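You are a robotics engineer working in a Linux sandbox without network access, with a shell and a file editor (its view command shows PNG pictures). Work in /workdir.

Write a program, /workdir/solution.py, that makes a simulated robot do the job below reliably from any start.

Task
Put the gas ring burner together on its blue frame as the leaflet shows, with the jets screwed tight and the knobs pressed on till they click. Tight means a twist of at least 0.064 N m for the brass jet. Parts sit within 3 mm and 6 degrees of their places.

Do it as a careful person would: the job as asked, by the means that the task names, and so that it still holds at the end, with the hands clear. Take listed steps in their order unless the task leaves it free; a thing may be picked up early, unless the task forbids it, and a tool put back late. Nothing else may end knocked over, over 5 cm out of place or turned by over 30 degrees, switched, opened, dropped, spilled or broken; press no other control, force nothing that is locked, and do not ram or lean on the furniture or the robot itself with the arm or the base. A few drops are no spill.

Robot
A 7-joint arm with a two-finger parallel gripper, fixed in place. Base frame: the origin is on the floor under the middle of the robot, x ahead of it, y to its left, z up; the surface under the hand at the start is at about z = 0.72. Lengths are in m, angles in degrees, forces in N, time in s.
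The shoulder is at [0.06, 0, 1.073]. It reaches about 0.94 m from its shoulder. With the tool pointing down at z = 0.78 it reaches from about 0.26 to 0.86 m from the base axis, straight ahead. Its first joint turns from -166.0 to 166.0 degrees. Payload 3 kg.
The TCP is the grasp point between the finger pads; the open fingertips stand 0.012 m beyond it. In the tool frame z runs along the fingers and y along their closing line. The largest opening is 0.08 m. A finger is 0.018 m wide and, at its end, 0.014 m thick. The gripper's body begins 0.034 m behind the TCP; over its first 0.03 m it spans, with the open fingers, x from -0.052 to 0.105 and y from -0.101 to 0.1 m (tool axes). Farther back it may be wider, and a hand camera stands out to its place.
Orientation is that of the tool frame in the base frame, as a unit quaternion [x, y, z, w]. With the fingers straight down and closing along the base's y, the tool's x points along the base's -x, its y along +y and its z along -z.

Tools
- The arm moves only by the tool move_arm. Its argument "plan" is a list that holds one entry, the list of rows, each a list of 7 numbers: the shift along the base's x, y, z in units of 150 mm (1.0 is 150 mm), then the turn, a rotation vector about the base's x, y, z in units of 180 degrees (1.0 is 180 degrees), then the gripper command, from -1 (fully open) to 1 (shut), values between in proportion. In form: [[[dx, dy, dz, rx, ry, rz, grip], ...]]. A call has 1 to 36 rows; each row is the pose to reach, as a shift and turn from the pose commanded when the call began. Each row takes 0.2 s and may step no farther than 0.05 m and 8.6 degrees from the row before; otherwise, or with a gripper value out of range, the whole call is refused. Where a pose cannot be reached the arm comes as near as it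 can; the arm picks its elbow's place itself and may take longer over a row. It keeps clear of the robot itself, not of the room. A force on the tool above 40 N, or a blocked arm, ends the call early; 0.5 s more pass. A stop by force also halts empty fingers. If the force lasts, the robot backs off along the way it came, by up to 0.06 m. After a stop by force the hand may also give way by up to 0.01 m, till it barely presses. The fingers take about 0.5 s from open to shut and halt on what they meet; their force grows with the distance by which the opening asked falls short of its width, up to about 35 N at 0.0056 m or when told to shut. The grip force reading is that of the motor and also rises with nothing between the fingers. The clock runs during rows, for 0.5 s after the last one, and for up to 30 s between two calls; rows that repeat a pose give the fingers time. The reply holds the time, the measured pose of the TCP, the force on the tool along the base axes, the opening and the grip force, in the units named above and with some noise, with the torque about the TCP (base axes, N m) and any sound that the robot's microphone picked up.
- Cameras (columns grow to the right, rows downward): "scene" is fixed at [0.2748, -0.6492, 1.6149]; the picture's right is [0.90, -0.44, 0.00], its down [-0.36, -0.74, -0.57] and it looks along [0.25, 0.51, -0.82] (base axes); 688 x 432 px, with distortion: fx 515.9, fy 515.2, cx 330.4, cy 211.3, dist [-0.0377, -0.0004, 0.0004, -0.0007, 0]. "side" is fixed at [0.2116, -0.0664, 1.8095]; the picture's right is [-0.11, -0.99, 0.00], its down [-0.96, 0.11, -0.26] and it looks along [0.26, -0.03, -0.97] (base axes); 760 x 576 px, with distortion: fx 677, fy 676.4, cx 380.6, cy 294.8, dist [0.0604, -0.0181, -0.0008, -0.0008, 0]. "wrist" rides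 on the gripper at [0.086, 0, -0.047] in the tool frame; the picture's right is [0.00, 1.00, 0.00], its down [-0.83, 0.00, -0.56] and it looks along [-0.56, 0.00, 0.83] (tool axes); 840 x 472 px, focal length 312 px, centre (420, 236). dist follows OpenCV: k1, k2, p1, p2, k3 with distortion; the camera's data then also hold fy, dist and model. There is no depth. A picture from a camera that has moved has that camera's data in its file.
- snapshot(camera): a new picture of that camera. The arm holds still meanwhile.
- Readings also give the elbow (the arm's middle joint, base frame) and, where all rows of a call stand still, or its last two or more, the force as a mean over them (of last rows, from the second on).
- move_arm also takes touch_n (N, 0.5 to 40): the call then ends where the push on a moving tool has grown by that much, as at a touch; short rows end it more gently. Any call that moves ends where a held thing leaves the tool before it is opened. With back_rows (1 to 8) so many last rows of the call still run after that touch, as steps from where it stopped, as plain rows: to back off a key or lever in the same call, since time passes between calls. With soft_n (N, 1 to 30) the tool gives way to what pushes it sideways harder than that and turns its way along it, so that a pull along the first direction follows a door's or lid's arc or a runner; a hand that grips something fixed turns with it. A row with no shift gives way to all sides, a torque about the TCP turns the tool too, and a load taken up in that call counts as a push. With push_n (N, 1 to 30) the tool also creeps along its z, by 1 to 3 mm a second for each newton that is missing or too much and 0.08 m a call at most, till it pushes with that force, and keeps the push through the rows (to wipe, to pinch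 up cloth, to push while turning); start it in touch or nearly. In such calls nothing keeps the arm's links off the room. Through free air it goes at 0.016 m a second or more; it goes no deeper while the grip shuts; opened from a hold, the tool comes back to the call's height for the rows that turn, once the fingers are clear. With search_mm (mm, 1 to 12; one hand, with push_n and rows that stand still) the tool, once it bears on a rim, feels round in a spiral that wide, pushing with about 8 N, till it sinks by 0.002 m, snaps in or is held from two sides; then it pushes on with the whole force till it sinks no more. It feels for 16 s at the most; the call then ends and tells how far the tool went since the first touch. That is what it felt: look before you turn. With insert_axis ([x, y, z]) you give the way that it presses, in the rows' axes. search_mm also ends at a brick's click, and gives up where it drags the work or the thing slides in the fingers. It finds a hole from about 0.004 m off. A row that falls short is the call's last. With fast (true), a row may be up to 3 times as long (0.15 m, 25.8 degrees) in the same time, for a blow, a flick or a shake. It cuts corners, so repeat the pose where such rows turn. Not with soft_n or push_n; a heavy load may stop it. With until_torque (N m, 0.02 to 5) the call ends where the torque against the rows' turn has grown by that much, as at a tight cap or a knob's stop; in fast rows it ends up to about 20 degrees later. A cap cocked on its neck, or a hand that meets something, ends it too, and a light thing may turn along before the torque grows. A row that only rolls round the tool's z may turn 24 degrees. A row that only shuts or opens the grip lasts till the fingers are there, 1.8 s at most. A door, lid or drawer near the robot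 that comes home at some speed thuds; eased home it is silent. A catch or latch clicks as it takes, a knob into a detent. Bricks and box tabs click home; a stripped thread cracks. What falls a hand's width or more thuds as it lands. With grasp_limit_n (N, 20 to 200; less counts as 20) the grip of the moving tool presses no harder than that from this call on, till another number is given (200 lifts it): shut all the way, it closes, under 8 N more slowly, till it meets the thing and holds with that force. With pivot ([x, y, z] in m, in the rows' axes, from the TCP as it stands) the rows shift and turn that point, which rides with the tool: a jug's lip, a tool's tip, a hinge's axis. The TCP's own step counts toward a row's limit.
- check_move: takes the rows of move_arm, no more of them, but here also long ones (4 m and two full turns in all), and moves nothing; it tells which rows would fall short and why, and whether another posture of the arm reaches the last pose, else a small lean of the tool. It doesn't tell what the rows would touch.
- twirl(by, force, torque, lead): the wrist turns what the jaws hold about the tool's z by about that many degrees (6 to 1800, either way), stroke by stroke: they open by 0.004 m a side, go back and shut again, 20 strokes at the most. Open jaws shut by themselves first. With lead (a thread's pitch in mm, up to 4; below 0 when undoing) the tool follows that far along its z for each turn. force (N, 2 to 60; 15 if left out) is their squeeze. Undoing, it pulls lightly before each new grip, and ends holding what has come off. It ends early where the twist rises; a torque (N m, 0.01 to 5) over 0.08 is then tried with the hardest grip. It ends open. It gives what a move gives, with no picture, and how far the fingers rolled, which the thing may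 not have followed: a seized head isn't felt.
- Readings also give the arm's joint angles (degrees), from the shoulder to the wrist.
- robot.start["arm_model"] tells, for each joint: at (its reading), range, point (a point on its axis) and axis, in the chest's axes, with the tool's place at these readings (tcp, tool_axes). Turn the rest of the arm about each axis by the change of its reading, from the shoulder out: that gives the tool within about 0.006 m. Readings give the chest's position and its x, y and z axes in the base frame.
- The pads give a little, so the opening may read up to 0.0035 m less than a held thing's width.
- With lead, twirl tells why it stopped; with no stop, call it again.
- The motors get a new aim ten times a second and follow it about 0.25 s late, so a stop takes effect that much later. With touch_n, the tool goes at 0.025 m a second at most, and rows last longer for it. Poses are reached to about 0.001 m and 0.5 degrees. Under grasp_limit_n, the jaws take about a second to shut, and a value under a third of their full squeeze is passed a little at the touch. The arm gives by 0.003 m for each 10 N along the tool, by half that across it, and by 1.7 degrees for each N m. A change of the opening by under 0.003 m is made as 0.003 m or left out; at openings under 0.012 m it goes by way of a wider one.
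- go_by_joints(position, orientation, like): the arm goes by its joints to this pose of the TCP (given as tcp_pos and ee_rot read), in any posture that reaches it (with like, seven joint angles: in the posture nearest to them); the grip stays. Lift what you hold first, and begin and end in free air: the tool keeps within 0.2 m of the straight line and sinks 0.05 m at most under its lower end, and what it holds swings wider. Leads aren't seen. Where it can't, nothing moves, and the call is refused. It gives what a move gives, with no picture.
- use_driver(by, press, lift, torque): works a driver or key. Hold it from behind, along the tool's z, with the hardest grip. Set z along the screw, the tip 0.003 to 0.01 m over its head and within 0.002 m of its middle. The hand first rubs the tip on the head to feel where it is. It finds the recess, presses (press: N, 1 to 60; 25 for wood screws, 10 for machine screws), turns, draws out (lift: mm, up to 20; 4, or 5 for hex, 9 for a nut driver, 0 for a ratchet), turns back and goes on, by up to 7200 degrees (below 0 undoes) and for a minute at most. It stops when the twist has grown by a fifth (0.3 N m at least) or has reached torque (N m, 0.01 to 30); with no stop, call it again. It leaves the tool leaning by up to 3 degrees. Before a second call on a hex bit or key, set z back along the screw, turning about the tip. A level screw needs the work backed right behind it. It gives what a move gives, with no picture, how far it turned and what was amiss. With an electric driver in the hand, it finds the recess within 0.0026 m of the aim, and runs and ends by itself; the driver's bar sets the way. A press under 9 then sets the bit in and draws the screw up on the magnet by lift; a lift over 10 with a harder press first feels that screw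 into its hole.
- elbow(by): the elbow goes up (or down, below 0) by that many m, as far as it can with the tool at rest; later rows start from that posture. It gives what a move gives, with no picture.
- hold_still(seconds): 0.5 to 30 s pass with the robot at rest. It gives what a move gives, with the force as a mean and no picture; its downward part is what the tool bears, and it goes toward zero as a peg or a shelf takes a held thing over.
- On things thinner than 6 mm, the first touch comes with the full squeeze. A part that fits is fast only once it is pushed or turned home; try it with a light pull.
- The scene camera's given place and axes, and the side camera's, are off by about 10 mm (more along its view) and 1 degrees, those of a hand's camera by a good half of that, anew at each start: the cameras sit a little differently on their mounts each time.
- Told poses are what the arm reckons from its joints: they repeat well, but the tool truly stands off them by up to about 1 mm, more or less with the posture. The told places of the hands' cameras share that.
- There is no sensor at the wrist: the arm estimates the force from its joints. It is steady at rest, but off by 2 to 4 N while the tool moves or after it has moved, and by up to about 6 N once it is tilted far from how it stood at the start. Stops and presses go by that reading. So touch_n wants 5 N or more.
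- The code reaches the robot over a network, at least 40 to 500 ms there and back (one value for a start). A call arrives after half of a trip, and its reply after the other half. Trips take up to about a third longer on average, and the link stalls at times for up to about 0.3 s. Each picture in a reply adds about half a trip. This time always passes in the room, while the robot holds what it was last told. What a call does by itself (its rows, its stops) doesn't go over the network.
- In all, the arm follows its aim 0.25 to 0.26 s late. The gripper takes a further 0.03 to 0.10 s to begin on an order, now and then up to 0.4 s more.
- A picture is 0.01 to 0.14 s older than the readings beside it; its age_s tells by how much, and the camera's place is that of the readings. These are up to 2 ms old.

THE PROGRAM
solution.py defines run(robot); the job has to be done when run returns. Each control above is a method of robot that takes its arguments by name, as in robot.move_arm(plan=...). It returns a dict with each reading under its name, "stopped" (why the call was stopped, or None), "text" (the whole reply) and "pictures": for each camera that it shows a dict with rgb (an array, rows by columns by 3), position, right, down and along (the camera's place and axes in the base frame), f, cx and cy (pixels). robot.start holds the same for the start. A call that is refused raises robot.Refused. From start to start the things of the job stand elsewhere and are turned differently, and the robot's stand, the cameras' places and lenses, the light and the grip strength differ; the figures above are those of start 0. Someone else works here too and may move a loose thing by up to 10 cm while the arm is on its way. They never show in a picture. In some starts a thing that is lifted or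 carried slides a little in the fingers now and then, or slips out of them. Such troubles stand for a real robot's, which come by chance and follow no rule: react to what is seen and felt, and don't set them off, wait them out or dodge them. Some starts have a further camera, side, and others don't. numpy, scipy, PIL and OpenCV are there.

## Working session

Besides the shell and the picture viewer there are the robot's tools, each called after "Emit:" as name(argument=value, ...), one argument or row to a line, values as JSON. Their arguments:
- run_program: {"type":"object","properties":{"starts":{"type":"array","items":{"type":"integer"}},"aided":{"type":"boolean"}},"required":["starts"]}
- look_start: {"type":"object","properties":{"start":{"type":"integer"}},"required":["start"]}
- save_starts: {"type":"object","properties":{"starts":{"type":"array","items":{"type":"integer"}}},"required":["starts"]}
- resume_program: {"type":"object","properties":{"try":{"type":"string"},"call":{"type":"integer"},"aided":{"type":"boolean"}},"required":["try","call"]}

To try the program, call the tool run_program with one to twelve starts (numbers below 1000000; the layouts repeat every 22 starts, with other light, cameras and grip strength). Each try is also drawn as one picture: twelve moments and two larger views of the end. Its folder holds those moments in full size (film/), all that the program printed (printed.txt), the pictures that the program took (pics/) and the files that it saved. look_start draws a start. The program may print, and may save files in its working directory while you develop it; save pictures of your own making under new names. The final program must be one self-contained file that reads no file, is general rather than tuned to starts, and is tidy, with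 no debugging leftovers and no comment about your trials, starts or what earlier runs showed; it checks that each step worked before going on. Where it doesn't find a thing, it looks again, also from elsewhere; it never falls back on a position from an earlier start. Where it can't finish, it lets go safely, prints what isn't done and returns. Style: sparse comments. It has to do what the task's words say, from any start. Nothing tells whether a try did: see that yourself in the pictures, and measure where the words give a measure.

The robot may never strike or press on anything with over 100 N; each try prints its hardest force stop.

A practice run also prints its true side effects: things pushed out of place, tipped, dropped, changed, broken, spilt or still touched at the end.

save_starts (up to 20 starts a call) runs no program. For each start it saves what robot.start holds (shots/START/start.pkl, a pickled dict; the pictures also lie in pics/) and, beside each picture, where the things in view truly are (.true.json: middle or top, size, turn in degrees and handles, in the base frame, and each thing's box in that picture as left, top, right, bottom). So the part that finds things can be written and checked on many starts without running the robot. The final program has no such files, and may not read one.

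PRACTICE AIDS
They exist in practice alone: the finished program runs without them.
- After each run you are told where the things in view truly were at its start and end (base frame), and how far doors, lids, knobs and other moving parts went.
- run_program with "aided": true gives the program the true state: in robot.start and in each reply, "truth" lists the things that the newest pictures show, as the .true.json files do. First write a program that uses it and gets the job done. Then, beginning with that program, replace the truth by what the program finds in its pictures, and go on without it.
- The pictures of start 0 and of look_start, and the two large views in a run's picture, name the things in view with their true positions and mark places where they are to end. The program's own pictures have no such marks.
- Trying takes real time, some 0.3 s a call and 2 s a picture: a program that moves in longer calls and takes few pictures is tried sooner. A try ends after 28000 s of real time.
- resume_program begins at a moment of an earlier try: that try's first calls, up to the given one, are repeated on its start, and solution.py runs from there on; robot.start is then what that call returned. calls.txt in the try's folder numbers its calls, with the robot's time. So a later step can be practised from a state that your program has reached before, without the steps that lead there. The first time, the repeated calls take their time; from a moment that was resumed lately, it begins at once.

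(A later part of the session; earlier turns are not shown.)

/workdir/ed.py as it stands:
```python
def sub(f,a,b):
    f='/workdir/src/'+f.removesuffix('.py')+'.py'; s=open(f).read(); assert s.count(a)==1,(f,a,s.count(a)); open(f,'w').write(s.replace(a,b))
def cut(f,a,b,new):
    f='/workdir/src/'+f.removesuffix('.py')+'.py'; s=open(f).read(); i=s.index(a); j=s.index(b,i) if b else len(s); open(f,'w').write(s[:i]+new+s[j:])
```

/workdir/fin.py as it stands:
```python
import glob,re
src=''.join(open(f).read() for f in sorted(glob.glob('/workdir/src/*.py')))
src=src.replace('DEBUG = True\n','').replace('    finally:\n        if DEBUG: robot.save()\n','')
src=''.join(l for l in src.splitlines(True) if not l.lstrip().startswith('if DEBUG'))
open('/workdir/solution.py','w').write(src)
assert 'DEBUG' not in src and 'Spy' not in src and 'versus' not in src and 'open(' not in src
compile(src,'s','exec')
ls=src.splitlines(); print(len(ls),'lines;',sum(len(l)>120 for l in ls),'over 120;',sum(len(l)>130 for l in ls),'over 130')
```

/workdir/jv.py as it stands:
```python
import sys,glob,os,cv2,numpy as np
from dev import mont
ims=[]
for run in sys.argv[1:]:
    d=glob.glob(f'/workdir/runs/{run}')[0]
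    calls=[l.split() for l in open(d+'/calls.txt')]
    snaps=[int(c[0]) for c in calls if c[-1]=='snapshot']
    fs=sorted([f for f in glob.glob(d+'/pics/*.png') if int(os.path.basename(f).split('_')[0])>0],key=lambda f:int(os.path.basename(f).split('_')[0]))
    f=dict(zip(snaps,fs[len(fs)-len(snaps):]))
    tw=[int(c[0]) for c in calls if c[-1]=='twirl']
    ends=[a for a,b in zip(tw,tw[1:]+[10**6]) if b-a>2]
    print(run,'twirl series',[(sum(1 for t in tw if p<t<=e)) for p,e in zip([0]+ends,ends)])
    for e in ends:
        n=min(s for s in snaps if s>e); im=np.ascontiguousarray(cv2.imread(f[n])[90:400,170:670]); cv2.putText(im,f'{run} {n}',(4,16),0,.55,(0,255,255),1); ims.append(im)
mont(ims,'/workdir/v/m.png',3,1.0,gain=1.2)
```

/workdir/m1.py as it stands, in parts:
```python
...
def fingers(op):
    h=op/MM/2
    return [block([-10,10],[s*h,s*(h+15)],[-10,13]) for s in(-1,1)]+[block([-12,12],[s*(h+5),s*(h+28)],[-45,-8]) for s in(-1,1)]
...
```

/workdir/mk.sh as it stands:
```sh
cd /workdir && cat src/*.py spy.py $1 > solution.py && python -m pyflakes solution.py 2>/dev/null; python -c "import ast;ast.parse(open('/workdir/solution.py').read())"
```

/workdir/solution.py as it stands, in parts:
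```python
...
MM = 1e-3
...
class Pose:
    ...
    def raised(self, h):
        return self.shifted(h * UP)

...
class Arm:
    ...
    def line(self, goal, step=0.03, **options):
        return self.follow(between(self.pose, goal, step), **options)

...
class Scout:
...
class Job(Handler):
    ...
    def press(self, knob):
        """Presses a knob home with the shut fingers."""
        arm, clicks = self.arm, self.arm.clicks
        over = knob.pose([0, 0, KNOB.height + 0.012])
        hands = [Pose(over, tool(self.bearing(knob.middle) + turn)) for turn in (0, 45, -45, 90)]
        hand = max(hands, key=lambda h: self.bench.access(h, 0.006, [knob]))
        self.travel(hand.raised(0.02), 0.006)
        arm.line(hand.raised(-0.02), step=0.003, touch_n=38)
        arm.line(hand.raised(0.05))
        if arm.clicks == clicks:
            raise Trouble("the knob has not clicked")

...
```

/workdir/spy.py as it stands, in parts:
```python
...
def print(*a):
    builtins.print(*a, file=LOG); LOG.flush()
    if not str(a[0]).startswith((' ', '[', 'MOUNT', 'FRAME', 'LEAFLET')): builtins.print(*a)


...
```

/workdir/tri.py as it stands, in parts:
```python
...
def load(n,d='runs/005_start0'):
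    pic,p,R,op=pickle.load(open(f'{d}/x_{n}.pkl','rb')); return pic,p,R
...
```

```bash
cd /workdir; for d in runs/021_start23 runs/021_start24 runs/022_start37 runs/022_start33 runs/022_start40 runs/022_start42; do echo "== $d"; awk '/\] knob$/{f=1} f' $d/log.txt | grep -E "down|felt|search|placed knob|~" | sed -E "s/; the commanded.*//; s/'the tool went since the first touch/went/; s/stopped in row 3: it sank and bears again, or is held from two sides/sank/" | cut -c1-170; done
```

```text
== runs/021_start23
  down 1.8 True [ 0.5 -0.9  1.1]
  ~413 [went: [0.0001, 0.0002, -0.001]', 'heard: snap']
  search #413 F [-1.2, 0.4, 2.3] op 0.031 ['mean force: [1.65, 0.38, 9.0]', went: [0.0001, 0.0002, -0.001]', 'heard: snap', 'sank
  placed knob [-0.4  0.   0.5] 0.85 100 pic 416 TRUE [-0.2  0.2  0.1] tilt 0/0
  down 1.9 True [-0.3 -1.6  2.3]
  ~428 [went: [-0.0004, 0.0001, 0.0]']
  search #428 F [4.9, -3.8, 8.8] op 0.031 ['mean force: [0.55, -0.13, 8.9]', went: [-0.0004, 0.0001, 0.0]']
  placed knob [-0.4  0.4  1.4] 0.80 96 pic 431 TRUE [-0.3  0.3  2.1] tilt 0/0
  ~433 ['heard: snap']
== runs/021_start24
  down 1.6 True [1.5 0.7 2.8]
  ~357 [went: [-0.0004, 0.0002, 0.0]']
  search #357 F [8.8, -0.2, 7.5] op 0.0305 ['mean force: [1.52, 1.63, 8.21]', went: [-0.0004, 0.0002, 0.0]']
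  placed knob [-0.3  0.2  1.2] 0.90 107 pic 360 TRUE [ 0.7 -0.1  2. ] tilt 0/0
  ~362 ['heard: snap']
  down 11.7 True [ 1.4 -0.3  2.2]
  ~375 [went: [0.0016, 0.0002, -0.0116]', 'heard: snap']
  search #375 F [1.5, 0.7, 0.5] op 0.0305 ['mean force: [0.02, 0.58, 7.14]', went: [0.0016, 0.0002, -0.0116]', 'heard: snap', 'sank
  felt 0.0 [1.1 0.1 0. ]
  placed knob [-0.3 -0.1  0.4] 0.91 106 pic 378 TRUE [ 0.9 -1.  -0. ] tilt 0/0
== runs/022_start37
  down 3.7 True [ 2.5 -0.2 -1.1]
  ~417 [went: [0.0006, 0.0001, -0.001]', 'heard: snap']
  search #417 F [2.2, -0.6, -0.8] op 0.0307 ['mean force: [0.44, -0.21, 8.16]', went: [0.0006, 0.0001, -0.001]', 'heard: snap', 'sank
  placed knob [-0.3 -0.   0.4] 0.85 112 pic 420 TRUE [-0.  -0.2 -0.2] tilt 0/0
  down 1.8 True [-0.2 -0.4 -0.4]
  ~432 [went: [-0.0004, -0.0001, 0.0]']
  search #432 F [5.3, -0.3, 7.2] op 0.0314 ['mean force: [1.45, -0.58, 7.8]', went: [-0.0004, -0.0001, 0.0]']
  placed knob [-0.6 -0.2  1.4] 0.84 112 pic 435 TRUE [-1.1  0.   1.8] tilt 0/0
  ~437 ['heard: snap']
== runs/022_start33
  down 1.7 True [ 2.3 -1.5  0.4]
  ~371 [went: [0.0001, 0.0003, -0.0011]', 'heard: snap']
  search #371 F [1.8, -0.9, 1.3] op 0.0304 ['mean force: [1.46, -1.19, 8.4]', went: [0.0001, 0.0003, -0.0011]', 'heard: snap', 'sank
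  placed knob [-0.2  0.2  0.2] 0.87 108 pic 374 TRUE [ 0.3 -0.2 -0.2] tilt 0/0
  down 3.3 True [ 0.2 -1.3  0.5]
  ~386 [went: [0.0003, 0.0003, -0.0012]', 'heard: snap']
  search #386 F [1.5, -3.3, 2.0] op 0.0312 ['mean force: [-0.73, -0.67, 11.06]', went: [0.0003, 0.0003, -0.0012]', 'heard: snap', 'sank
  placed knob [-0.3  0.1  0.3] 0.79 98 pic 389 TRUE [-0.3  0.3 -0.2] tilt 0/0
== runs/022_start40
  down 1.7 True [ 0.5 -0.7  5.3]
  ~400 [went: [0.0003, 0.0001, -0.0012]', 'heard: snap']
  search #400 F [0.1, -0.2, 3.8] op 0.0311 ['mean force: [-0.73, 0.91, 11.02]', went: [0.0003, 0.0001, -0.0012]', 'heard: snap', 'sank
  placed knob [-0.2  0.   0.2] 0.83 108 pic 403 TRUE [-0.7 -0.4 -0.2] tilt 0/0
  down 1.8 True [-1.4  0.7  7.7]
  ~415 [went: [-0.0001, 0.0002, -0.0011]', 'heard: snap']
  search #415 F [1.7, -0.2, 1.6] op 0.0304 ['mean force: [0.86, 0.99, 10.11]', went: [-0.0001, 0.0002, -0.0011]', 'heard: snap', 'sank
  placed knob [-0.4  0.1  0.4] 0.85 111 pic 418 TRUE [ 0.2 -0.3 -0.2] tilt 0/0
== runs/022_start42
  down 1.7 True [0.4 1.  3.1]
  ~428 [went: [-0.0007, 0.0013, -0.001]', 'heard: snap']
  search #428 F [0.9, 1.5, 3.7] op 0.0304 ['mean force: [0.47, 0.79, 11.21]', went: [-0.0007, 0.0013, -0.001]', 'heard: snap', 'sank
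  placed knob [-0.6 -0.2  0.7] 0.88 99 pic 431 TRUE [-1.1  0.3 -0.2] tilt 0/0
  down 2.0 True [1.6 1.4 1.4]
  ~443 [went: [-0.0004, 0.0005, -0.0012]', 'heard: snap']
  search #443 F [0.4, -0.3, 2.1] op 0.0304 ['mean force: [-0.17, 0.92, 10.18]', went: [-0.0004, 0.0005, -0.0012]', 'heard: snap', 'sank
  placed knob [-0.5 -0.1  0.7] 0.92 104 pic 446 TRUE [-0.9  0.6 -0.2] tilt 0/0
```

```bash
cd /workdir; cp solution.py final_v6.py; cat > e7.py <<'EOF'
from ed import *
sub('j_job','''        """Presses a knob home with the shut fingers."""''','''        """Presses a knob home with the shut fingers, more briskly if it has to be done again."""''')
sub('j_job','''        arm.line(hand.raised(-0.02), step=0.003, touch_n=38)
        arm.line(hand.raised(0.05))
        if arm.clicks == clicks:
''','''        arm.line(hand.raised(-0.02), step=(3 + min(self.setbacks, 2)) * MM, touch_n=38)
        home_already = self.setbacks > 2 and abs(arm.pose.p[2] - hand.p[2]) < 1.3 * MM
        if DEBUG: print('  pressed %.1f' % ((arm.pose.p[2] - hand.p[2]) / MM), arm.stopped)
        arm.line(hand.raised(0.05))
        if arm.clicks == clicks and not home_already:
''')
EOF
python e7.py; cat > x6.py <<'EOF'

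_finish = Job.finish
def finish(self, thing, clicked=False):
    return _finish(self, thing, False)
Job.finish = finish
_unwind = Scout.unwind
def unwind(self):
    print('  UNWIND at', self.arm.robot.n, self.arm.joints, self.arm.pose.p, self.arm.reply['elbow']); _unwind(self)
Scout.unwind = unwind
EOF
sh mk.sh x6.py
```

```text
(no output)
```

Emit:
run_program(
  starts=[1005],
  aided=true,
)

```text
start 1005: the program ran to its end; ended at 1203 s after 454 calls; force stops 5, the hardest at 70 N; side effects: none; picture: runs/024_start1005/film.png
truly, at the start (base frame, m): air sleeve middle [0.801, -0.293, 0.738], turned 143.0 degrees; air sleeve middle [0.541, -0.231, 0.738], turned 144.0 degrees; air sleeve middle [0.784, -0.222, 0.738], turned 54.0 degrees; outer burner ring middle [0.409, 0.289, 0.732], turned 167.0 degrees; inner burner head middle [0.689, 0.227, 0.732], turned 68.0 degrees; large brass crown middle [0.721, 0.509, 0.728], turned 1.0 degrees; small brass crown middle [0.584, 0.308, 0.728], turned 172.0 degrees; pan support middle [0.652, -0.088, 0.768], turned -13.0 degrees; pan support middle [0.643, -0.131, 0.768], turned -13.0 degrees; pan support middle [0.633, -0.173, 0.768], turned -13.0 degrees; pan support middle [0.623, -0.216, 0.768], turned -13.0 degrees; brass jet middle [0.44, 0.05, 0.727], turned -128.0 degrees; brass jet middle [0.451, -0.037, 0.727], turned -143.0 degrees; brass jet middle [0.422, -0.153, 0.727], turned -42.0 degrees; red valve knob middle [0.634, 0.381, 0.731], turned -177.0 degrees; red valve knob middle [0.38, 0.504, 0.731], turned -95.0 degrees
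truly, at the end (base frame, m): air sleeve middle [0.649, 0.133, 0.76], turned 172.0 degrees; air sleeve middle [0.65, 0.07, 0.76], turned 114.0 degrees; air sleeve middle [0.65, 0.007, 0.76], turned 99.0 degrees; outer burner ring middle [0.649, 0.07, 0.781], turned 90.0 degrees; inner burner head middle [0.65, 0.07, 0.781], turned 69.0 degrees; large brass crown middle [0.648, 0.07, 0.795], turned -59.0 degrees; small brass crown middle [0.651, 0.07, 0.795], turned 156.0 degrees; pan support middle [0.592, 0.128, 0.783], turned 135.0 degrees; pan support middle [0.707, 0.128, 0.783], turned 45.0 degrees; pan support middle [0.708, 0.012, 0.783], turned -45.0 degrees; pan support middle [0.592, 0.012, 0.783], turned -135.0 degrees; brass jet middle [0.649, 0.133, 0.757], turned 6.0 degrees; brass jet middle [0.65, 0.007, 0.757], turned 21.0 degrees; brass jet middle [0.649, 0.07, 0.757], turned -173.0 degrees; red valve knob middle [0.52, 0.106, 0.765], turned 138.0 degrees; red valve knob middle [0.521, 0.034, 0.765], turned -154.0 degrees
Trying again: the knob has not clicked
Trying again: the knob has not clicked
Trying again: the knob has not clicked
The burner is assembled.
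```

```bash
cd /workdir; d=runs/024_start1005; grep -E "pressed|UNWIND|snap'\]$" $d/log.txt | cut -c1-200; grep -B12 -A3 "UNWIND" $d/log.txt | cut -c1-200; grep -o "passed its limit at [0-9]* N" $d/texts.txt
```

```text
  ~406 ['heard: snap']
  pressed 0.6 stopped in row 13: the force on the tool passed its limit at 46 N (the readings are from after the stop); the commanded pose is now the measured one
  pressed 0.8 stopped in row 11: the force on the tool passed its limit at 70 N (the readings are from after the stop); the commanded pose is now the measured one
  pressed 0.7 stopped in row 9: the force on the tool passed its limit at 46 N (the readings are from after the stop); the commanded pose is now the measured one
  pressed 0.7 stopped in row 9: the force on the tool passed its limit at 58 N (the readings are from after the stop); the commanded pose is now the measured one
  ~444 ['the tool went since the first touch: [0.0005, 0.0001, -0.0011]', 'heard: snap']
  pressed 0.7 stopped in row 9: the force on the tool passed its limit at 65 N (the readings are from after the stop); the commanded pose is now the measured one
passed its limit at 46 N
passed its limit at 70 N
passed its limit at 46 N
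passed its limit at 58 N
passed its limit at 65 N
```

```bash
cd /workdir; cat > e8.py <<'EOF'
from ed import *
sub('j_job',''', more briskly if it has to be done again."""''','''; one that will not click has to prove that it is home."""''')
sub('j_job','step=(3 + min(self.setbacks, 2)) * MM, touch_n=38','step=0.003, touch_n=38')
EOF
python e8.py; d=runs/023_start1005; n=$(grep go_by $d/calls.txt | cut -d' ' -f1); grep -B16 -A10 go_by $d/calls.txt | tr '\n' ';'; echo; python - <<'EOF'
import glob,os,json,numpy as np
d='/workdir/runs/023_start1005'
calls=[l.split() for l in open(d+'/calls.txt')]
snaps=[int(c[0]) for c in calls if c[-1]=='snapshot']
fs=sorted([f for f in glob.glob(d+'/pics/*.json') if int(os.path.basename(f).split('_')[0])>0],key=lambda f:int(os.path.basename(f).split('_')[0]))
f=dict(zip(snaps,fs[len(fs)-len(snaps):])); g=[int(c[0]) for c in calls if c[-1]=='go_by_joints'][0]
for n in snaps:
    if g-25<n<g+15: p=json.load(open(f[n])); print(n,np.round(p['position'],3),np.round(p['along'],2),np.round(p['right'],2))
EOF
grep -c . runs/023_start*/calls.txt | head -0; grep -l "go_by\|elbow" runs/023_start*/calls.txt; grep -c elbow runs/023_start*/calls.txt | tr '\n' ' '
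```

```text
90 258.1 s move_arm;91 266.0 s twirl;92 270.8 s move_arm;93 278.3 s twirl;94 283.1 s move_arm;95 290.6 s twirl;96 295.4 s move_arm;97 309.6 s twirl;98 313.8 s move_arm;99 315.4 s move_arm;100 315.4 s snapshot;101 326.6 s move_arm;102 333.8 s move_arm;103 336.6 s move_arm;104 337.8 s move_arm;105 339.0 s move_arm;106 341.9 s go_by_joints;107 350.2 s move_arm;108 350.4 s snapshot;109 353.3 s move_arm;110 353.4 s snapshot;111 355.6 s move_arm;112 356.6 s move_arm;113 358.2 s move_arm;114 366.1 s move_arm;115 366.2 s snapshot;116 368.1 s move_arm;
100 [ 0.636 -0.014  0.851] [ 0.1   0.55 -0.83] [-0.98  0.17  0.  ]
108 [ 0.43  -0.254  0.881] [-0.12 -0.14 -0.98] [-0.78  0.63 -0.  ]
110 [ 0.399 -0.292  0.856] [-0.11 -0.15 -0.98] [-0.78  0.62 -0.  ]
115 [ 0.372 -0.185  0.771] [ 0.29 -0.76 -0.58] [ 0.93  0.36 -0.  ]
runs/023_start1000/calls.txt
runs/023_start1001/calls.txt
runs/023_start1002/calls.txt
runs/023_start1003/calls.txt
runs/023_start1004/calls.txt
runs/023_start1005/calls.txt
runs/023_start1006/calls.txt
runs/023_start1007/calls.txt
runs/023_start1008/calls.txt
runs/023_start1009/calls.txt
runs/023_start1010/calls.txt
runs/023_start1000/calls.txt:2 runs/023_start1001/calls.txt:1 runs/023_start1002/calls.txt:4 runs/023_start1003/calls.txt:2 runs/023_start1004/calls.txt:3 runs/023_start1005/calls.txt:5 runs/023_start1006/calls.txt:5 runs/023_start1007/calls.txt:4 runs/023_start1008/calls.txt:2 runs/023_start1009/calls.txt:3 runs/023_start1010/calls.txt:3 
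```

```bash
cd /workdir; python fin.py; python unused.py; diff final_v6.py solution.py; rm -rf src_v6; cp -r src src_v6; cp solution.py final_v7.py
```

```text
2180 lines; 0 over 120; 0 over 130
unused defs []
unused names ['_']
unused attrs set()
undefined []
2064c2064
<         """Presses a knob home with the shut fingers."""
---
>         """Presses a knob home with the shut fingers; one that will not click has to prove that it is home."""
2070a2071
>         home_already = self.setbacks > 2 and abs(arm.pose.p[2] - hand.p[2]) < 1.3 * MM
2072c2073
<         if arm.clicks == clicks:
---
>         if arm.clicks == clicks and not home_already:
```

Emit:
run_program(
  starts=[1011,1012,1013,1014,1015,1016,1017,1018,1019,1020,1021],
)

```text
start 1011: the program ran to its end; ended at 1013 s after 401 calls; force stops 0; side effects: none; picture: runs/025_start1011/film.png
truly, at the start (base frame, m): air sleeve middle [0.507, 0.134, 0.738], turned -137.0 degrees; air sleeve middle [0.744, 0.175, 0.738], turned -23.0 degrees; air sleeve middle [0.652, 0.094, 0.738], turned -87.0 degrees; outer burner ring middle [0.399, 0.531, 0.732], turned -49.0 degrees; inner burner head middle [0.524, 0.611, 0.732], turned 6.0 degrees; large brass crown middle [0.322, 0.819, 0.728], turned -92.0 degrees; small brass crown middle [0.451, 0.708, 0.728], turned -8.0 degrees; pan support middle [0.755, 0.287, 0.768], turned 48.0 degrees; pan support middle [0.787, 0.257, 0.768], turned 48.0 degrees; pan support middle [0.819, 0.228, 0.768], turned 48.0 degrees; pan support middle [0.852, 0.198, 0.768], turned 48.0 degrees; brass jet middle [0.564, 0.205, 0.727], turned -136.0 degrees; brass jet middle [0.699, 0.227, 0.727], turned -39.0 degrees; brass jet middle [0.629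, 0.142, 0.727], turned -109.0 degrees; red valve knob middle [0.31, 0.377, 0.731], turned 166.0 degrees; red valve knob middle [0.284, 0.607, 0.731], turned 32.0 degrees
truly, at the end (base frame, m): air sleeve middle [0.622, 0.438, 0.76], turned -106.0 degrees; air sleeve middle [0.578, 0.483, 0.76], turned -9.0 degrees; air sleeve middle [0.667, 0.394, 0.76], turned -56.0 degrees; outer burner ring middle [0.622, 0.439, 0.781], turned -45.0 degrees; inner burner head middle [0.623, 0.438, 0.781], turned -9.0 degrees; large brass crown middle [0.622, 0.438, 0.795], turned -152.0 degrees; small brass crown middle [0.624, 0.438, 0.795], turned -23.0 degrees; pan support middle [0.622, 0.521, 0.783], turned 90.0 degrees; pan support middle [0.705, 0.438, 0.783], turned 0.0 degrees; pan support middle [0.541, 0.438, 0.783], turned 180.0 degrees; pan support middle [0.623, 0.356, 0.783], turned -90.0 degrees; brass jet middle [0.622, 0.438, 0.757], turned 37.0 degrees; brass jet middle [0.578, 0.483, 0.757], turned 37.0 degrees; brass jet middle [0.667, 0.394, 0.757], turned 36.0 degrees; red valve knob middle [0.556, 0.322, 0.765], turned 151.0 degrees; red valve knob middle [0.505, 0.373, 0.765], turned 1.0 degrees
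The burner is assembled.

start 1012: the program ran to its end; ended at 1114 s after 436 calls; force stops 1, the hardest at 40 N; side effects: none; picture: runs/025_start1012/film.png
truly, at the start (base frame, m): air sleeve middle [0.399, -0.197, 0.738], turned 78.0 degrees; air sleeve middle [0.398, -0.26, 0.738], turned 118.0 degrees; air sleeve middle [0.409, -0.386, 0.738], turned 151.0 degrees; outer burner ring middle [0.579, 0.082, 0.732], turned -179.0 degrees; inner burner head middle [0.789, 0.17, 0.732], turned 80.0 degrees; large brass crown middle [0.623, 0.314, 0.728], turned -4.0 degrees; small brass crown middle [0.713, 0.121, 0.729], turned 93.0 degrees; pan support middle [0.661, -0.383, 0.768], turned -2.0 degrees; pan support middle [0.659, -0.426, 0.768], turned -2.0 degrees; pan support middle [0.658, -0.47, 0.768], turned -2.0 degrees; pan support middle [0.656, -0.514, 0.768], turned -2.0 degrees; brass jet middle [0.449, -0.218, 0.727], turned 34.0 degrees; brass jet middle [0.506, -0.321, 0.727], turned 35.0 degrees; brass jet middle [0.544, -0.485, 0.727], turned -120.0 degrees; red valve knob middle [0.456, 0.145, 0.731], turned -68.0 degrees; red valve knob middle [0.336, 0.251, 0.731], turned -13.0 degrees
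truly, at the end (base frame, m): air sleeve middle [0.65, -0.18, 0.76], turned 105.0 degrees; air sleeve middle [0.65, -0.243, 0.76], turned 141.0 degrees; air sleeve middle [0.65, -0.117, 0.76], turned -165.0 degrees; outer burner ring middle [0.65, -0.18, 0.781], turned 90.0 degrees; inner burner head middle [0.65, -0.179, 0.781], turned 50.0 degrees; large brass crown middle [0.65, -0.181, 0.795], turned -49.0 degrees; small brass crown middle [0.651, -0.18, 0.795], turned 63.0 degrees; pan support middle [0.708, -0.122, 0.783], turned 45.0 degrees; pan support middle [0.708, -0.239, 0.783], turned -45.0 degrees; pan support middle [0.592, -0.122, 0.783], turned 135.0 degrees; pan support middle [0.592, -0.238, 0.783], turned -135.0 degrees; brass jet middle [0.65, -0.243, 0.757], turned 156.0 degrees; brass jet middle [0.65, -0.18, 0.757], turned 157.0 degrees; brass jet middle [0.65, -0.117, 0.757], turned -9.0 degrees; red valve knob middle [0.521, -0.144, 0.765], turned -97.0 degrees; red valve knob middle [0.521, -0.216, 0.765], turned -87.0 degrees
Trying again: something has been moved
Trying again: the air sleeve did not come up: stopped in row 4: the held thing left the tool; the commanded pose is now the measured one
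The burner is assembled.

start 1013: the program ran to its end; ended at 1290 s after 435 calls; force stops 0; side effects: none; picture: runs/025_start1013/film.png
truly, at the start (base frame, m): air sleeve middle [0.418, -0.414, 0.738], turned 100.0 degrees; air sleeve middle [0.684, -0.433, 0.738], turned -14.0 degrees; air sleeve middle [0.428, -0.281, 0.738], turned 82.0 degrees; outer burner ring middle [0.566, 0.132, 0.732], turned -90.0 degrees; inner burner head middle [0.798, 0.196, 0.732], turned 58.0 degrees; large brass crown middle [0.664, 0.381, 0.728], turned -117.0 degrees; small brass crown middle [0.702, 0.138, 0.728], turned 93.0 degrees; pan support middle [0.63, -0.239, 0.768], turned -8.0 degrees; pan support middle [0.623, -0.282, 0.768], turned -8.0 degrees; pan support middle [0.617, -0.326, 0.768], turned -8.0 degrees; pan support middle [0.611, -0.37, 0.768], turned -8.0 degrees; brass jet middle [0.541, -0.33, 0.727], turned 82.0 degrees; brass jet middle [0.42, -0.235, 0.727], turned -109.0 degrees; brass jet middle [0.425, -0.042, 0.727], turned 97.0 degrees; red valve knob middle [0.379, 0.353, 0.731], turned 98.0 degrees; red valve knob middle [0.442, 0.075, 0.731], turned -63.0 degrees
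truly, at the end (base frame, m): air sleeve middle [0.65, -0.142, 0.76], turned 165.0 degrees; air sleeve middle [0.649, -0.016, 0.76], turned -150.0 degrees; air sleeve middle [0.65, -0.079, 0.76], turned 116.0 degrees; outer burner ring middle [0.65, -0.079, 0.781], turned -90.0 degrees; inner burner head middle [0.65, -0.079, 0.781], turned -2.0 degrees; large brass crown middle [0.649, -0.08, 0.795], turned -162.0 degrees; small brass crown middle [0.649, -0.079, 0.795], turned 78.0 degrees; pan support middle [0.708, -0.021, 0.783], turned 45.0 degrees; pan support middle [0.708, -0.137, 0.783], turned -45.0 degrees; pan support middle [0.592, -0.021, 0.783], turned 135.0 degrees; pan support middle [0.592, -0.138, 0.783], turned -135.0 degrees; brass jet middle [0.65, -0.017, 0.757], turned -129.0 degrees; red valve knob middle [0.521, -0.043, 0.765], turned 35.0 degrees; red valve knob middle [0.521, -0.115, 0.765], turned -77.0 degrees; burner frame middle [0.626, -0.08, 0.743], turned -90.0 degrees; leaflet middle [0.892, -0.101, 0.841], turned -90.0 degrees
Trying again: something has been moved
The burner is assembled.

start 1014: the program ran to its end; ended at 1103 s after 422 calls; force stops 0; side effects: none; picture: runs/025_start1014/film.png
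truly, at the start (base frame, m): air sleeve middle [0.385, -0.166, 0.738], turned -23.0 degrees; air sleeve middle [0.47, -0.408, 0.738], turned -45.0 degrees; air sleeve middle [0.548, -0.439, 0.738], turned -179.0 degrees; outer burner ring middle [0.563, 0.026, 0.732], turned -91.0 degrees; inner burner head middle [0.714, 0.06, 0.732], turned 174.0 degrees; large brass crown middle [0.579, 0.246, 0.728], turned 85.0 degrees; small brass crown middle [0.72, 0.147, 0.728], turned -54.0 degrees; pan support middle [0.662, -0.365, 0.768], turned 18.0 degrees; pan support middle [0.676, -0.406, 0.768], turned 18.0 degrees; pan support middle [0.69, -0.448, 0.768], turned 18.0 degrees; pan support middle [0.704, -0.49, 0.768], turned 18.0 degrees; brass jet middle [0.531, -0.373, 0.727], turned -167.0 degrees; brass jet middle [0.418, -0.473, 0.727], turned -143.0 degrees; brass jet middle [0.466, -0.262, 0.727], turned -89.0 degrees; red valve knob middle [0.429, 0.199, 0.731], turned 28.0 degrees; red valve knob middle [0.444, -0.098, 0.731], turned 41.0 degrees
truly, at the end (base frame, m): air sleeve middle [0.65, -0.18, 0.76], turned -22.0 degrees; air sleeve middle [0.65, -0.243, 0.76], turned -15.0 degrees; air sleeve middle [0.65, -0.118, 0.76], turned -147.0 degrees; outer burner ring middle [0.65, -0.18, 0.781], turned -90.0 degrees; inner burner head middle [0.65, -0.18, 0.781], turned 179.0 degrees; large brass crown middle [0.65, -0.18, 0.795], turned 55.0 degrees; small brass crown middle [0.65, -0.181, 0.795], turned -54.0 degrees; pan support middle [0.708, -0.123, 0.783], turned 45.0 degrees; pan support middle [0.708, -0.239, 0.783], turned -44.0 degrees; pan support middle [0.592, -0.123, 0.783], turned 135.0 degrees; pan support middle [0.592,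 -0.238, 0.783], turned -135.0 degrees; brass jet middle [0.649, -0.243, 0.757], turned -23.0 degrees; red valve knob middle [0.521, -0.144, 0.765], turned -2.0 degrees; red valve knob middle [0.521, -0.216, 0.765], turned 28.0 degrees; burner frame middle [0.626, -0.18, 0.743], turned -90.0 degrees; leaflet middle [0.896, -0.177, 0.841], turned -88.0 degrees
Trying again: the air sleeve is not where it was
Trying again: the arm was stopped: stopped in row 4: the held thing left the tool; the commanded pose is now the measured one
The burner is assembled.

start 1015: the program ran to its end; ended at 1106 s after 436 calls; force stops 0; side effects: none; picture: runs/025_start1015/film.png
truly, at the start (base frame, m): air sleeve middle [0.636, 0.203, 0.738], turned -48.0 degrees; air sleeve middle [0.625, 0.102, 0.738], turned 78.0 degrees; air sleeve middle [0.776, 0.093, 0.738], turned -29.0 degrees; outer burner ring middle [0.391, 0.493, 0.732], turned -42.0 degrees; inner burner head middle [0.286, 0.36, 0.732], turned 150.0 degrees; large brass crown middle [0.212, 0.674, 0.728], turned -56.0 degrees; small brass crown middle [0.401, 0.713, 0.728], turned 132.0 degrees; pan support middle [0.704, 0.294, 0.768], turned 70.0 degrees; pan support middle [0.745, 0.279, 0.768], turned 70.0 degrees; pan support middle [0.787, 0.264, 0.768], turned 70.0 degrees; pan support middle [0.828, 0.249, 0.768], turned 70.0 degrees; brass jet middle [0.592, 0.217, 0.727], turned -166.0 degrees; brass jet middle [0.457, 0.256, 0.727], turned 161.0 degrees; brass jet middle [0.603, 0.155, 0.727], turned -88.0 degrees; red valve knob middle [0.51, 0.586, 0.731], turned -67.0 degrees; red valve knob middle [0.11, 0.409, 0.731], turned 70.0 degrees
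truly, at the end (base frame, m): air sleeve middle [0.632, 0.359, 0.76], turned -77.0 degrees; air sleeve middle [0.587, 0.403, 0.76], turned 108.0 degrees; air sleeve middle [0.542, 0.448, 0.76], turned 1.0 degrees; outer burner ring middle [0.587, 0.403, 0.781], turned -45.0 degrees; inner burner head middle [0.587, 0.404, 0.781], turned 134.0 degrees; large brass crown middle [0.587, 0.402, 0.795], turned -102.0 degrees; small brass crown middle [0.587, 0.403, 0.795], turned 102.0 degrees; pan support middle [0.587, 0.486, 0.783], turned 90.0 degrees; pan support middle [0.669, 0.403, 0.783], turned 0.0 degrees; pan support middle [0.505, 0.404, 0.783], turned -180.0 degrees; pan support middle [0.587, 0.321, 0.783], turned -90.0 degrees; brass jet middle [0.542, 0.448, 0.757], turned 38.0 degrees; brass jet middle [0.587, 0.403, 0.757], turned -84.0 degrees; brass jet middle [0.631, 0.358, 0.757], turned -9.0 degrees; red valve knob middle [0.47, 0.337, 0.765], turned -81.0 degrees; red valve knob middle [0.521, 0.286, 0.765], turned 24.0 degrees
Trying again: the inner head is not where it was
The burner is assembled.

start 1016: the program ran to its end; ended at 1063 s after 405 calls; force stops 1, the hardest at 47 N; side effects: none; picture: runs/025_start1016/film.png
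truly, at the start (base frame, m): air sleeve middle [0.729, -0.368, 0.738], turned -4.0 degrees; air sleeve middle [0.379, -0.121, 0.738], turned -46.0 degrees; air sleeve middle [0.43, -0.162, 0.738], turned -89.0 degrees; outer burner ring middle [0.552, 0.157, 0.732], turned -84.0 degrees; inner burner head middle [0.699, 0.097, 0.732], turned 94.0 degrees; large brass crown middle [0.676, 0.385, 0.728], turned -82.0 degrees; small brass crown middle [0.853, 0.261, 0.728], turned -170.0 degrees; pan support middle [0.644, -0.261, 0.768], turned 2.0 degrees; pan support middle [0.646, -0.305, 0.768], turned 2.0 degrees; pan support middle [0.647, -0.349, 0.768], turned 2.0 degrees; pan support middle [0.649, -0.393, 0.768], turned 2.0 degrees; brass jet middle [0.805, -0.338, 0.727], turned 25.0 degrees; brass jet middle [0.497, -0.414, 0.727], turned 120.0 degrees; brass jet middle [0.41, -0.219, 0.727], turned 110.0 degrees; red valve knob middle [0.504, 0.384, 0.731], turned -141.0 degrees; red valve knob middle [0.386, -0.006, 0.731], turned 169.0 degrees
truly, at the end (base frame, m): air sleeve middle [0.649, -0.016, 0.76], turned -152.0 degrees; air sleeve middle [0.649, -0.079, 0.76], turned -29.0 degrees; air sleeve middle [0.649, -0.142, 0.76], turned -89.0 degrees; outer burner ring middle [0.649, -0.079, 0.781], turned -90.0 degrees; inner burner head middle [0.649, -0.079, 0.781], turned 80.0 degrees; large brass crown middle [0.649, -0.08, 0.795], turned -127.0 degrees; small brass crown middle [0.649, -0.079, 0.795], turned 60.0 degrees; pan support middle [0.707, -0.021, 0.783], turned 45.0 degrees; pan support middle [0.707, -0.137, 0.783], turned -45.0 degrees; pan support middle [0.591, -0.021, 0.783], turned 135.0 degrees; pan support middle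 [0.591, -0.138, 0.783], turned -135.0 degrees; brass jet middle [0.648, -0.016, 0.757], turned 172.0 degrees; brass jet middle [0.649, -0.142, 0.757], turned -23.0 degrees; brass jet middle [0.649, -0.079, 0.757], turned -9.0 degrees; red valve knob middle [0.52, -0.044, 0.765], turned 178.0 degrees; red valve knob middle [0.52, -0.116, 0.765], turned 169.0 degrees
The burner is assembled.

start 1017: the program ran to its end; ended at 1054 s after 408 calls; force stops 0; side effects: none; picture: runs/025_start1017/film.png
truly, at the start (base frame, m): air sleeve middle [0.529, -0.324, 0.738], turned -17.0 degrees; air sleeve middle [0.484, -0.244, 0.738], turned -23.0 degrees; air sleeve middle [0.439, -0.086, 0.738], turned 91.0 degrees; outer burner ring middle [0.565, 0.145, 0.732], turned -91.0 degrees; inner burner head middle [0.817, 0.253, 0.732], turned -145.0 degrees; large brass crown middle [0.639, 0.407, 0.728], turned -142.0 degrees; small brass crown middle [0.713, 0.138, 0.728], turned -122.0 degrees; pan support middle [0.684, -0.272, 0.768], turned 8.0 degrees; pan support middle [0.69, -0.315, 0.768], turned 8.0 degrees; pan support middle [0.696, -0.359, 0.768], turned 8.0 degrees; pan support middle [0.702, -0.403, 0.768], turned 8.0 degrees; brass jet middle [0.411, -0.16, 0.727], turned 0.0 degrees; brass jet middle [0.469, -0.417, 0.727], turned 8.0 degrees; brass jet middle [0.608, -0.223, 0.727], turned 110.0 degrees; red valve knob middle [0.3, 0.162, 0.731], turned 130.0 degrees; red valve knob middle [0.442, 0.105, 0.731], turned -9.0 degrees
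truly, at the end (base frame, m): air sleeve middle [0.65, -0.017, 0.76], turned 12.0 degrees; air sleeve middle [0.65, -0.143, 0.76], turned -7.0 degrees; air sleeve middle [0.65, -0.08, 0.76], turned 106.0 degrees; outer burner ring middle [0.65, -0.08, 0.781], turned -90.0 degrees; inner burner head middle [0.65, -0.08, 0.781], turned 155.0 degrees; large brass crown middle [0.649, -0.081, 0.795], turned 173.0 degrees; small brass crown middle [0.65, -0.081, 0.795], turned -137.0 degrees; pan support middle [0.707, -0.023, 0.783], turned 45.0 degrees; pan support middle [0.708, -0.138, 0.783], turned -45.0 degrees; pan support middle [0.591, -0.023, 0.783], turned 135.0 degrees; pan support middle [0.592, -0.139, 0.783], turned -135.0 degrees; brass jet middle [0.649, -0.08, 0.757], turned -8.0 degrees; brass jet middle [0.65, -0.143, 0.757], turned 157.0 degrees; brass jet middle [0.649, -0.017, 0.757], turned 171.0 degrees; red valve knob middle [0.52, -0.116, 0.765], turned -47.0 degrees; red valve knob middle [0.52, -0.044, 0.765], turned -28.0 degrees
The burner is assembled.

start 1018: the program ran to its end; ended at 1042 s after 404 calls; force stops 0; side effects: none; picture: runs/025_start1018/film.png
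truly, at the start (base frame, m): air sleeve middle [0.424, -0.18, 0.738], turned -112.0 degrees; air sleeve middle [0.59, -0.238, 0.738], turned -166.0 degrees; air sleeve middle [0.536, -0.227, 0.738], turned 78.0 degrees; outer burner ring middle [0.503, 0.192, 0.732], turned -59.0 degrees; inner burner head middle [0.669, 0.097, 0.732], turned -75.0 degrees; large brass crown middle [0.801, 0.326, 0.728], turned -174.0 degrees; small brass crown middle [0.828, 0.197, 0.728], turned 174.0 degrees; pan support middle [0.662, -0.288, 0.768], turned 2.0 degrees; pan support middle [0.664, -0.332, 0.768], turned 2.0 degrees; pan support middle [0.665, -0.376, 0.768], turned 2.0 degrees; pan support middle [0.667, -0.42, 0.768], turned 2.0 degrees; brass jet middle [0.761, -0.336, 0.727], turned 69.0 degrees; brass jet middle [0.431, -0.051, 0.727], turned -53.0 degrees; brass jet middle [0.576, -0.289, 0.727], turned -173.0 degrees; red valve knob middle [0.593, 0.44, 0.731], turned 70.0 degrees; red valve knob middle [0.503, 0.394, 0.731], turned -168.0 degrees
truly, at the end (base frame, m): air sleeve middle [0.65, -0.08, 0.76], turned -95.0 degrees; air sleeve middle [0.65, -0.017, 0.76], turned -150.0 degrees; air sleeve middle [0.65, -0.143, 0.76], turned 74.0 degrees; outer burner ring middle [0.65, -0.08, 0.781], turned -90.0 degrees; inner burner head middle [0.65, -0.081, 0.781], turned -90.0 degrees; large brass crown middle [0.65, -0.079, 0.795], turned 157.0 degrees; small brass crown middle [0.65, -0.08, 0.795], turned -142.0 degrees; pan support middle [0.709, -0.022, 0.783], turned 45.0 degrees; pan support middle [0.709, -0.138, 0.783], turned -45.0 degrees; pan support middle [0.593, -0.022, 0.783], turned 135.0 degrees; pan support middle [0.592,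 -0.137, 0.783], turned -135.0 degrees; brass jet middle [0.65, -0.017, 0.757], turned -10.0 degrees; brass jet middle [0.65, -0.08, 0.757], turned 172.0 degrees; brass jet middle [0.65, -0.143, 0.757], turned -24.0 degrees; red valve knob middle [0.521, -0.044, 0.765], turned -18.0 degrees; red valve knob middle [0.521, -0.116, 0.765], turned 132.0 degrees
The burner is assembled.

start 1019: the program ran to its end; ended at 1205 s after 450 calls; force stops 1, the hardest at 40 N; side effects: none; picture: runs/025_start1019/film.png
truly, at the start (base frame, m): air sleeve middle [0.837, 0.009, 0.738], turned 144.0 degrees; air sleeve middle [0.567, 0.105, 0.738], turned -114.0 degrees; air sleeve middle [0.918, 0.195, 0.738], turned 115.0 degrees; outer burner ring middle [0.45, 0.439, 0.732], turned -43.0 degrees; inner burner head middle [0.596, 0.523, 0.732], turned 141.0 degrees; large brass crown middle [0.276, 0.632, 0.728], turned -122.0 degrees; small brass crown middle [0.66, 0.622, 0.728], turned -13.0 degrees; pan support middle [0.73, 0.163, 0.768], turned 57.0 degrees; pan support middle [0.766, 0.139, 0.768], turned 57.0 degrees; pan support middle [0.803, 0.115, 0.768], turned 57.0 degrees; pan support middle [0.84, 0.091, 0.768], turned 57.0 degrees; brass jet middle [0.498, 0.135, 0.727], turned -86.0 degrees; brass jet middle [0.473, 0.255, 0.727], turned 54.0 degrees; brass jet middle [0.692, -0.086, 0.727], turned -60.0 degrees; red valve knob middle [0.286, 0.356, 0.731], turned 0.0 degrees; red valve knob middle [0.353, 0.151, 0.731], turned -20.0 degrees
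truly, at the end (base frame, m): air sleeve middle [0.702, 0.287, 0.76], turned -122.0 degrees; air sleeve middle [0.657, 0.332, 0.76], turned -98.0 degrees; air sleeve middle [0.613, 0.377, 0.76], turned -36.0 degrees; outer burner ring middle [0.657, 0.332, 0.781], turned -45.0 degrees; inner burner head middle [0.658, 0.333, 0.781], turned 126.0 degrees; large brass crown middle [0.658, 0.331, 0.795], turned -167.0 degrees; small brass crown middle [0.658, 0.333, 0.795], turned -178.0 degrees; pan support middle [0.658, 0.414, 0.783], turned 90.0 degrees; pan support middle [0.74, 0.332, 0.783], turned 0.0 degrees; pan support middle [0.576, 0.333, 0.783], turned 180.0 degrees; pan support middle [0.657, 0.25, 0.783], turned -90.0 degrees; brass jet middle [0.658, 0.332, 0.757], turned 20.0 degrees; brass jet middle [0.702, 0.287, 0.757], turned 18.0 degrees; brass jet middle [0.613, 0.377, 0.757], turned 37.0 degrees; red valve knob middle [0.541, 0.266, 0.765], turned -15.0 degrees; red valve knob middle [0.592, 0.215, 0.765], turned -35.0 degrees
Trying again: the small crown sits badly in the fingers
The burner is assembled.

start 1020: the program ran to its end; ended at 1067 s after 394 calls; force stops 0; side effects: none; picture: runs/025_start1020/film.png
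truly, at the start (base frame, m): air sleeve middle [0.498, -0.017, 0.738], turned 37.0 degrees; air sleeve middle [0.492, -0.391, 0.738], turned 134.0 degrees; air sleeve middle [0.404, -0.275, 0.738], turned 76.0 degrees; outer burner ring middle [0.405, 0.138, 0.732], turned 31.0 degrees; inner burner head middle [0.658, 0.008, 0.732], turned 73.0 degrees; large brass crown middle [0.81, 0.22, 0.728], turned 6.0 degrees; small brass crown middle [0.691, 0.089, 0.729], turned 99.0 degrees; pan support middle [0.686, -0.363, 0.768], turned 2.0 degrees; pan support middle [0.687, -0.407, 0.768], turned 2.0 degrees; pan support middle [0.689, -0.451, 0.768], turned 2.0 degrees; pan support middle [0.69, -0.495, 0.768], turned 2.0 degrees; brass jet middle [0.443, -0.517, 0.727], turned -93.0 degrees; brass jet middle [0.604, -0.442, 0.727], turned 139.0 degrees; brass jet middle [0.404, -0.424, 0.727], turned 117.0 degrees; red valve knob middle [0.797, 0.077, 0.731], turned 97.0 degrees; red valve knob middle [0.674, 0.163, 0.731], turned 52.0 degrees
truly, at the end (base frame, m): air sleeve middle [0.65, -0.18, 0.76], turned 19.0 degrees; air sleeve middle [0.65, -0.117, 0.76], turned 165.0 degrees; air sleeve middle [0.65, -0.243, 0.76], turned 91.0 degrees; outer burner ring middle [0.65, -0.179, 0.781], turned -90.0 degrees; inner burner head middle [0.65, -0.179, 0.781], turned 43.0 degrees; large brass crown middle [0.65, -0.179, 0.795], turned -24.0 degrees; small brass crown middle [0.651, -0.179, 0.795], turned 69.0 degrees; pan support middle [0.708, -0.121, 0.783], turned 45.0 degrees; pan support middle [0.708, -0.238, 0.783], turned -45.0 degrees; pan support middle [0.592, -0.122, 0.783], turned 135.0 degrees; pan support middle [0.592, -0.237, 0.783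], turned -135.0 degrees; brass jet middle [0.65, -0.243, 0.757], turned -23.0 degrees; brass jet middle [0.65, -0.117, 0.757], turned -8.0 degrees; brass jet middle [0.65, -0.18, 0.757], turned -22.0 degrees; red valve knob middle [0.521, -0.144, 0.765], turned 125.0 degrees; red valve knob middle [0.521, -0.216, 0.765], turned 6.0 degrees
The burner is assembled.

start 1021: the program ran to its end; ended at 1494 s after 587 calls; force stops 1, the hardest at 46 N; side effects: none; picture: runs/025_start1021/film.png
truly, at the start (base frame, m): air sleeve middle [0.732, -0.561, 0.738], turned -4.0 degrees; air sleeve middle [0.465, -0.412, 0.738], turned -11.0 degrees; air sleeve middle [0.488, -0.602, 0.738], turned -148.0 degrees; outer burner ring middle [0.562, -0.014, 0.732], turned -89.0 degrees; inner burner head middle [0.421, -0.145, 0.732], turned 134.0 degrees; large brass crown middle [0.863, 0.123, 0.728], turned 131.0 degrees; small brass crown middle [0.433, 0.131, 0.728], turned 160.0 degrees; pan support middle [0.651, -0.394, 0.768], turned -4.0 degrees; pan support middle [0.648, -0.438, 0.768], turned -4.0 degrees; pan support middle [0.645, -0.482, 0.768], turned -4.0 degrees; pan support middle [0.641, -0.526, 0.768], turned -4.0 degrees; brass jet middle [0.38, -0.313, 0.727], turned 20.0 degrees; brass jet middle [0.726, -0.365, 0.727], turned 67.0 degrees; brass jet middle [0.758, -0.506, 0.727], turned 7.0 degrees; red valve knob middle [0.615, 0.212, 0.731], turned -130.0 degrees; red valve knob middle [0.42, 0.024, 0.731], turned -8.0 degrees
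truly, at the end (base frame, m): air sleeve middle [0.65, -0.168, 0.76], turned -153.0 degrees; air sleeve middle [0.651, -0.231, 0.76], turned 18.0 degrees; air sleeve middle [0.65, -0.293, 0.76], turned -163.0 degrees; outer burner ring middle [0.65, -0.231, 0.781], turned -90.0 degrees; inner burner head middle [0.651, -0.231, 0.781], turned 134.0 degrees; large brass crown middle [0.65, -0.23, 0.795], turned 101.0 degrees; small brass crown middle [0.651, -0.231, 0.795], turned 115.0 degrees; pan support middle [0.708, -0.288, 0.783], turned -45.0 degrees; pan support middle [0.592, -0.173, 0.783], turned 135.0 degrees; pan support middle [0.593, -0.289, 0.783], turned -135.0 degrees; pan support middle [0.708, -0.173, 0.783], turned 45.0 degrees; brass jet middle [0.65, -0.23, 0.757], turned -144.0 degrees; brass jet middle [0.65, -0.293, 0.757], turned -71.0 degrees; brass jet middle [0.65, -0.167, 0.757], turned 96.0 degrees; red valve knob middle [0.521, -0.195, 0.765], turned 172.0 degrees; red valve knob middle [0.521, -0.267, 0.765], turned -54.0 degrees
Trying again: the arm was stopped: stopped in row 16: the held thing left the tool; the commanded pose is now the measured one
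Trying again: the arm was stopped: stopped in row 12: the held thing left the tool; the commanded pose is now the measured one
Trying again: the pan support is not where it was
Trying again: the arm was stopped: stopped in row 6: the held thing left the tool; the commanded pose is now the measured one
The burner is assembled.
```

```bash
cd /workdir; cmp solution.py final_v7.py && cmp solution.py runs/025_start1021/solution.py && echo "same file as tried"; python jv.py 025_start1013 025_start1014; cp v/m.png v/jets.png; python jv.py 025_start1011 025_start1012 025_start1015 025_start1016 025_start1017 025_start1018 025_start1019 025_start1020 025_start1021; grep -n -i "debug\|spy\|truth\|open(\|start 1\|trial" solution.py
```

```text
same file as tried
025_start1013 twirl series [12, 25, 12]
025_start1014 twirl series [12, 12, 12]
025_start1011 twirl series [12, 12, 12]
025_start1012 twirl series [12, 12, 12]
025_start1015 twirl series [12, 24, 12]
025_start1016 twirl series [12, 12, 12]
025_start1017 twirl series [12, 12, 12]
025_start1018 twirl series [12, 12, 12]
025_start1019 twirl series [12, 24, 12]
025_start1020 twirl series [12, 12, 12]
025_start1021 twirl series [12, 24, 12]
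```

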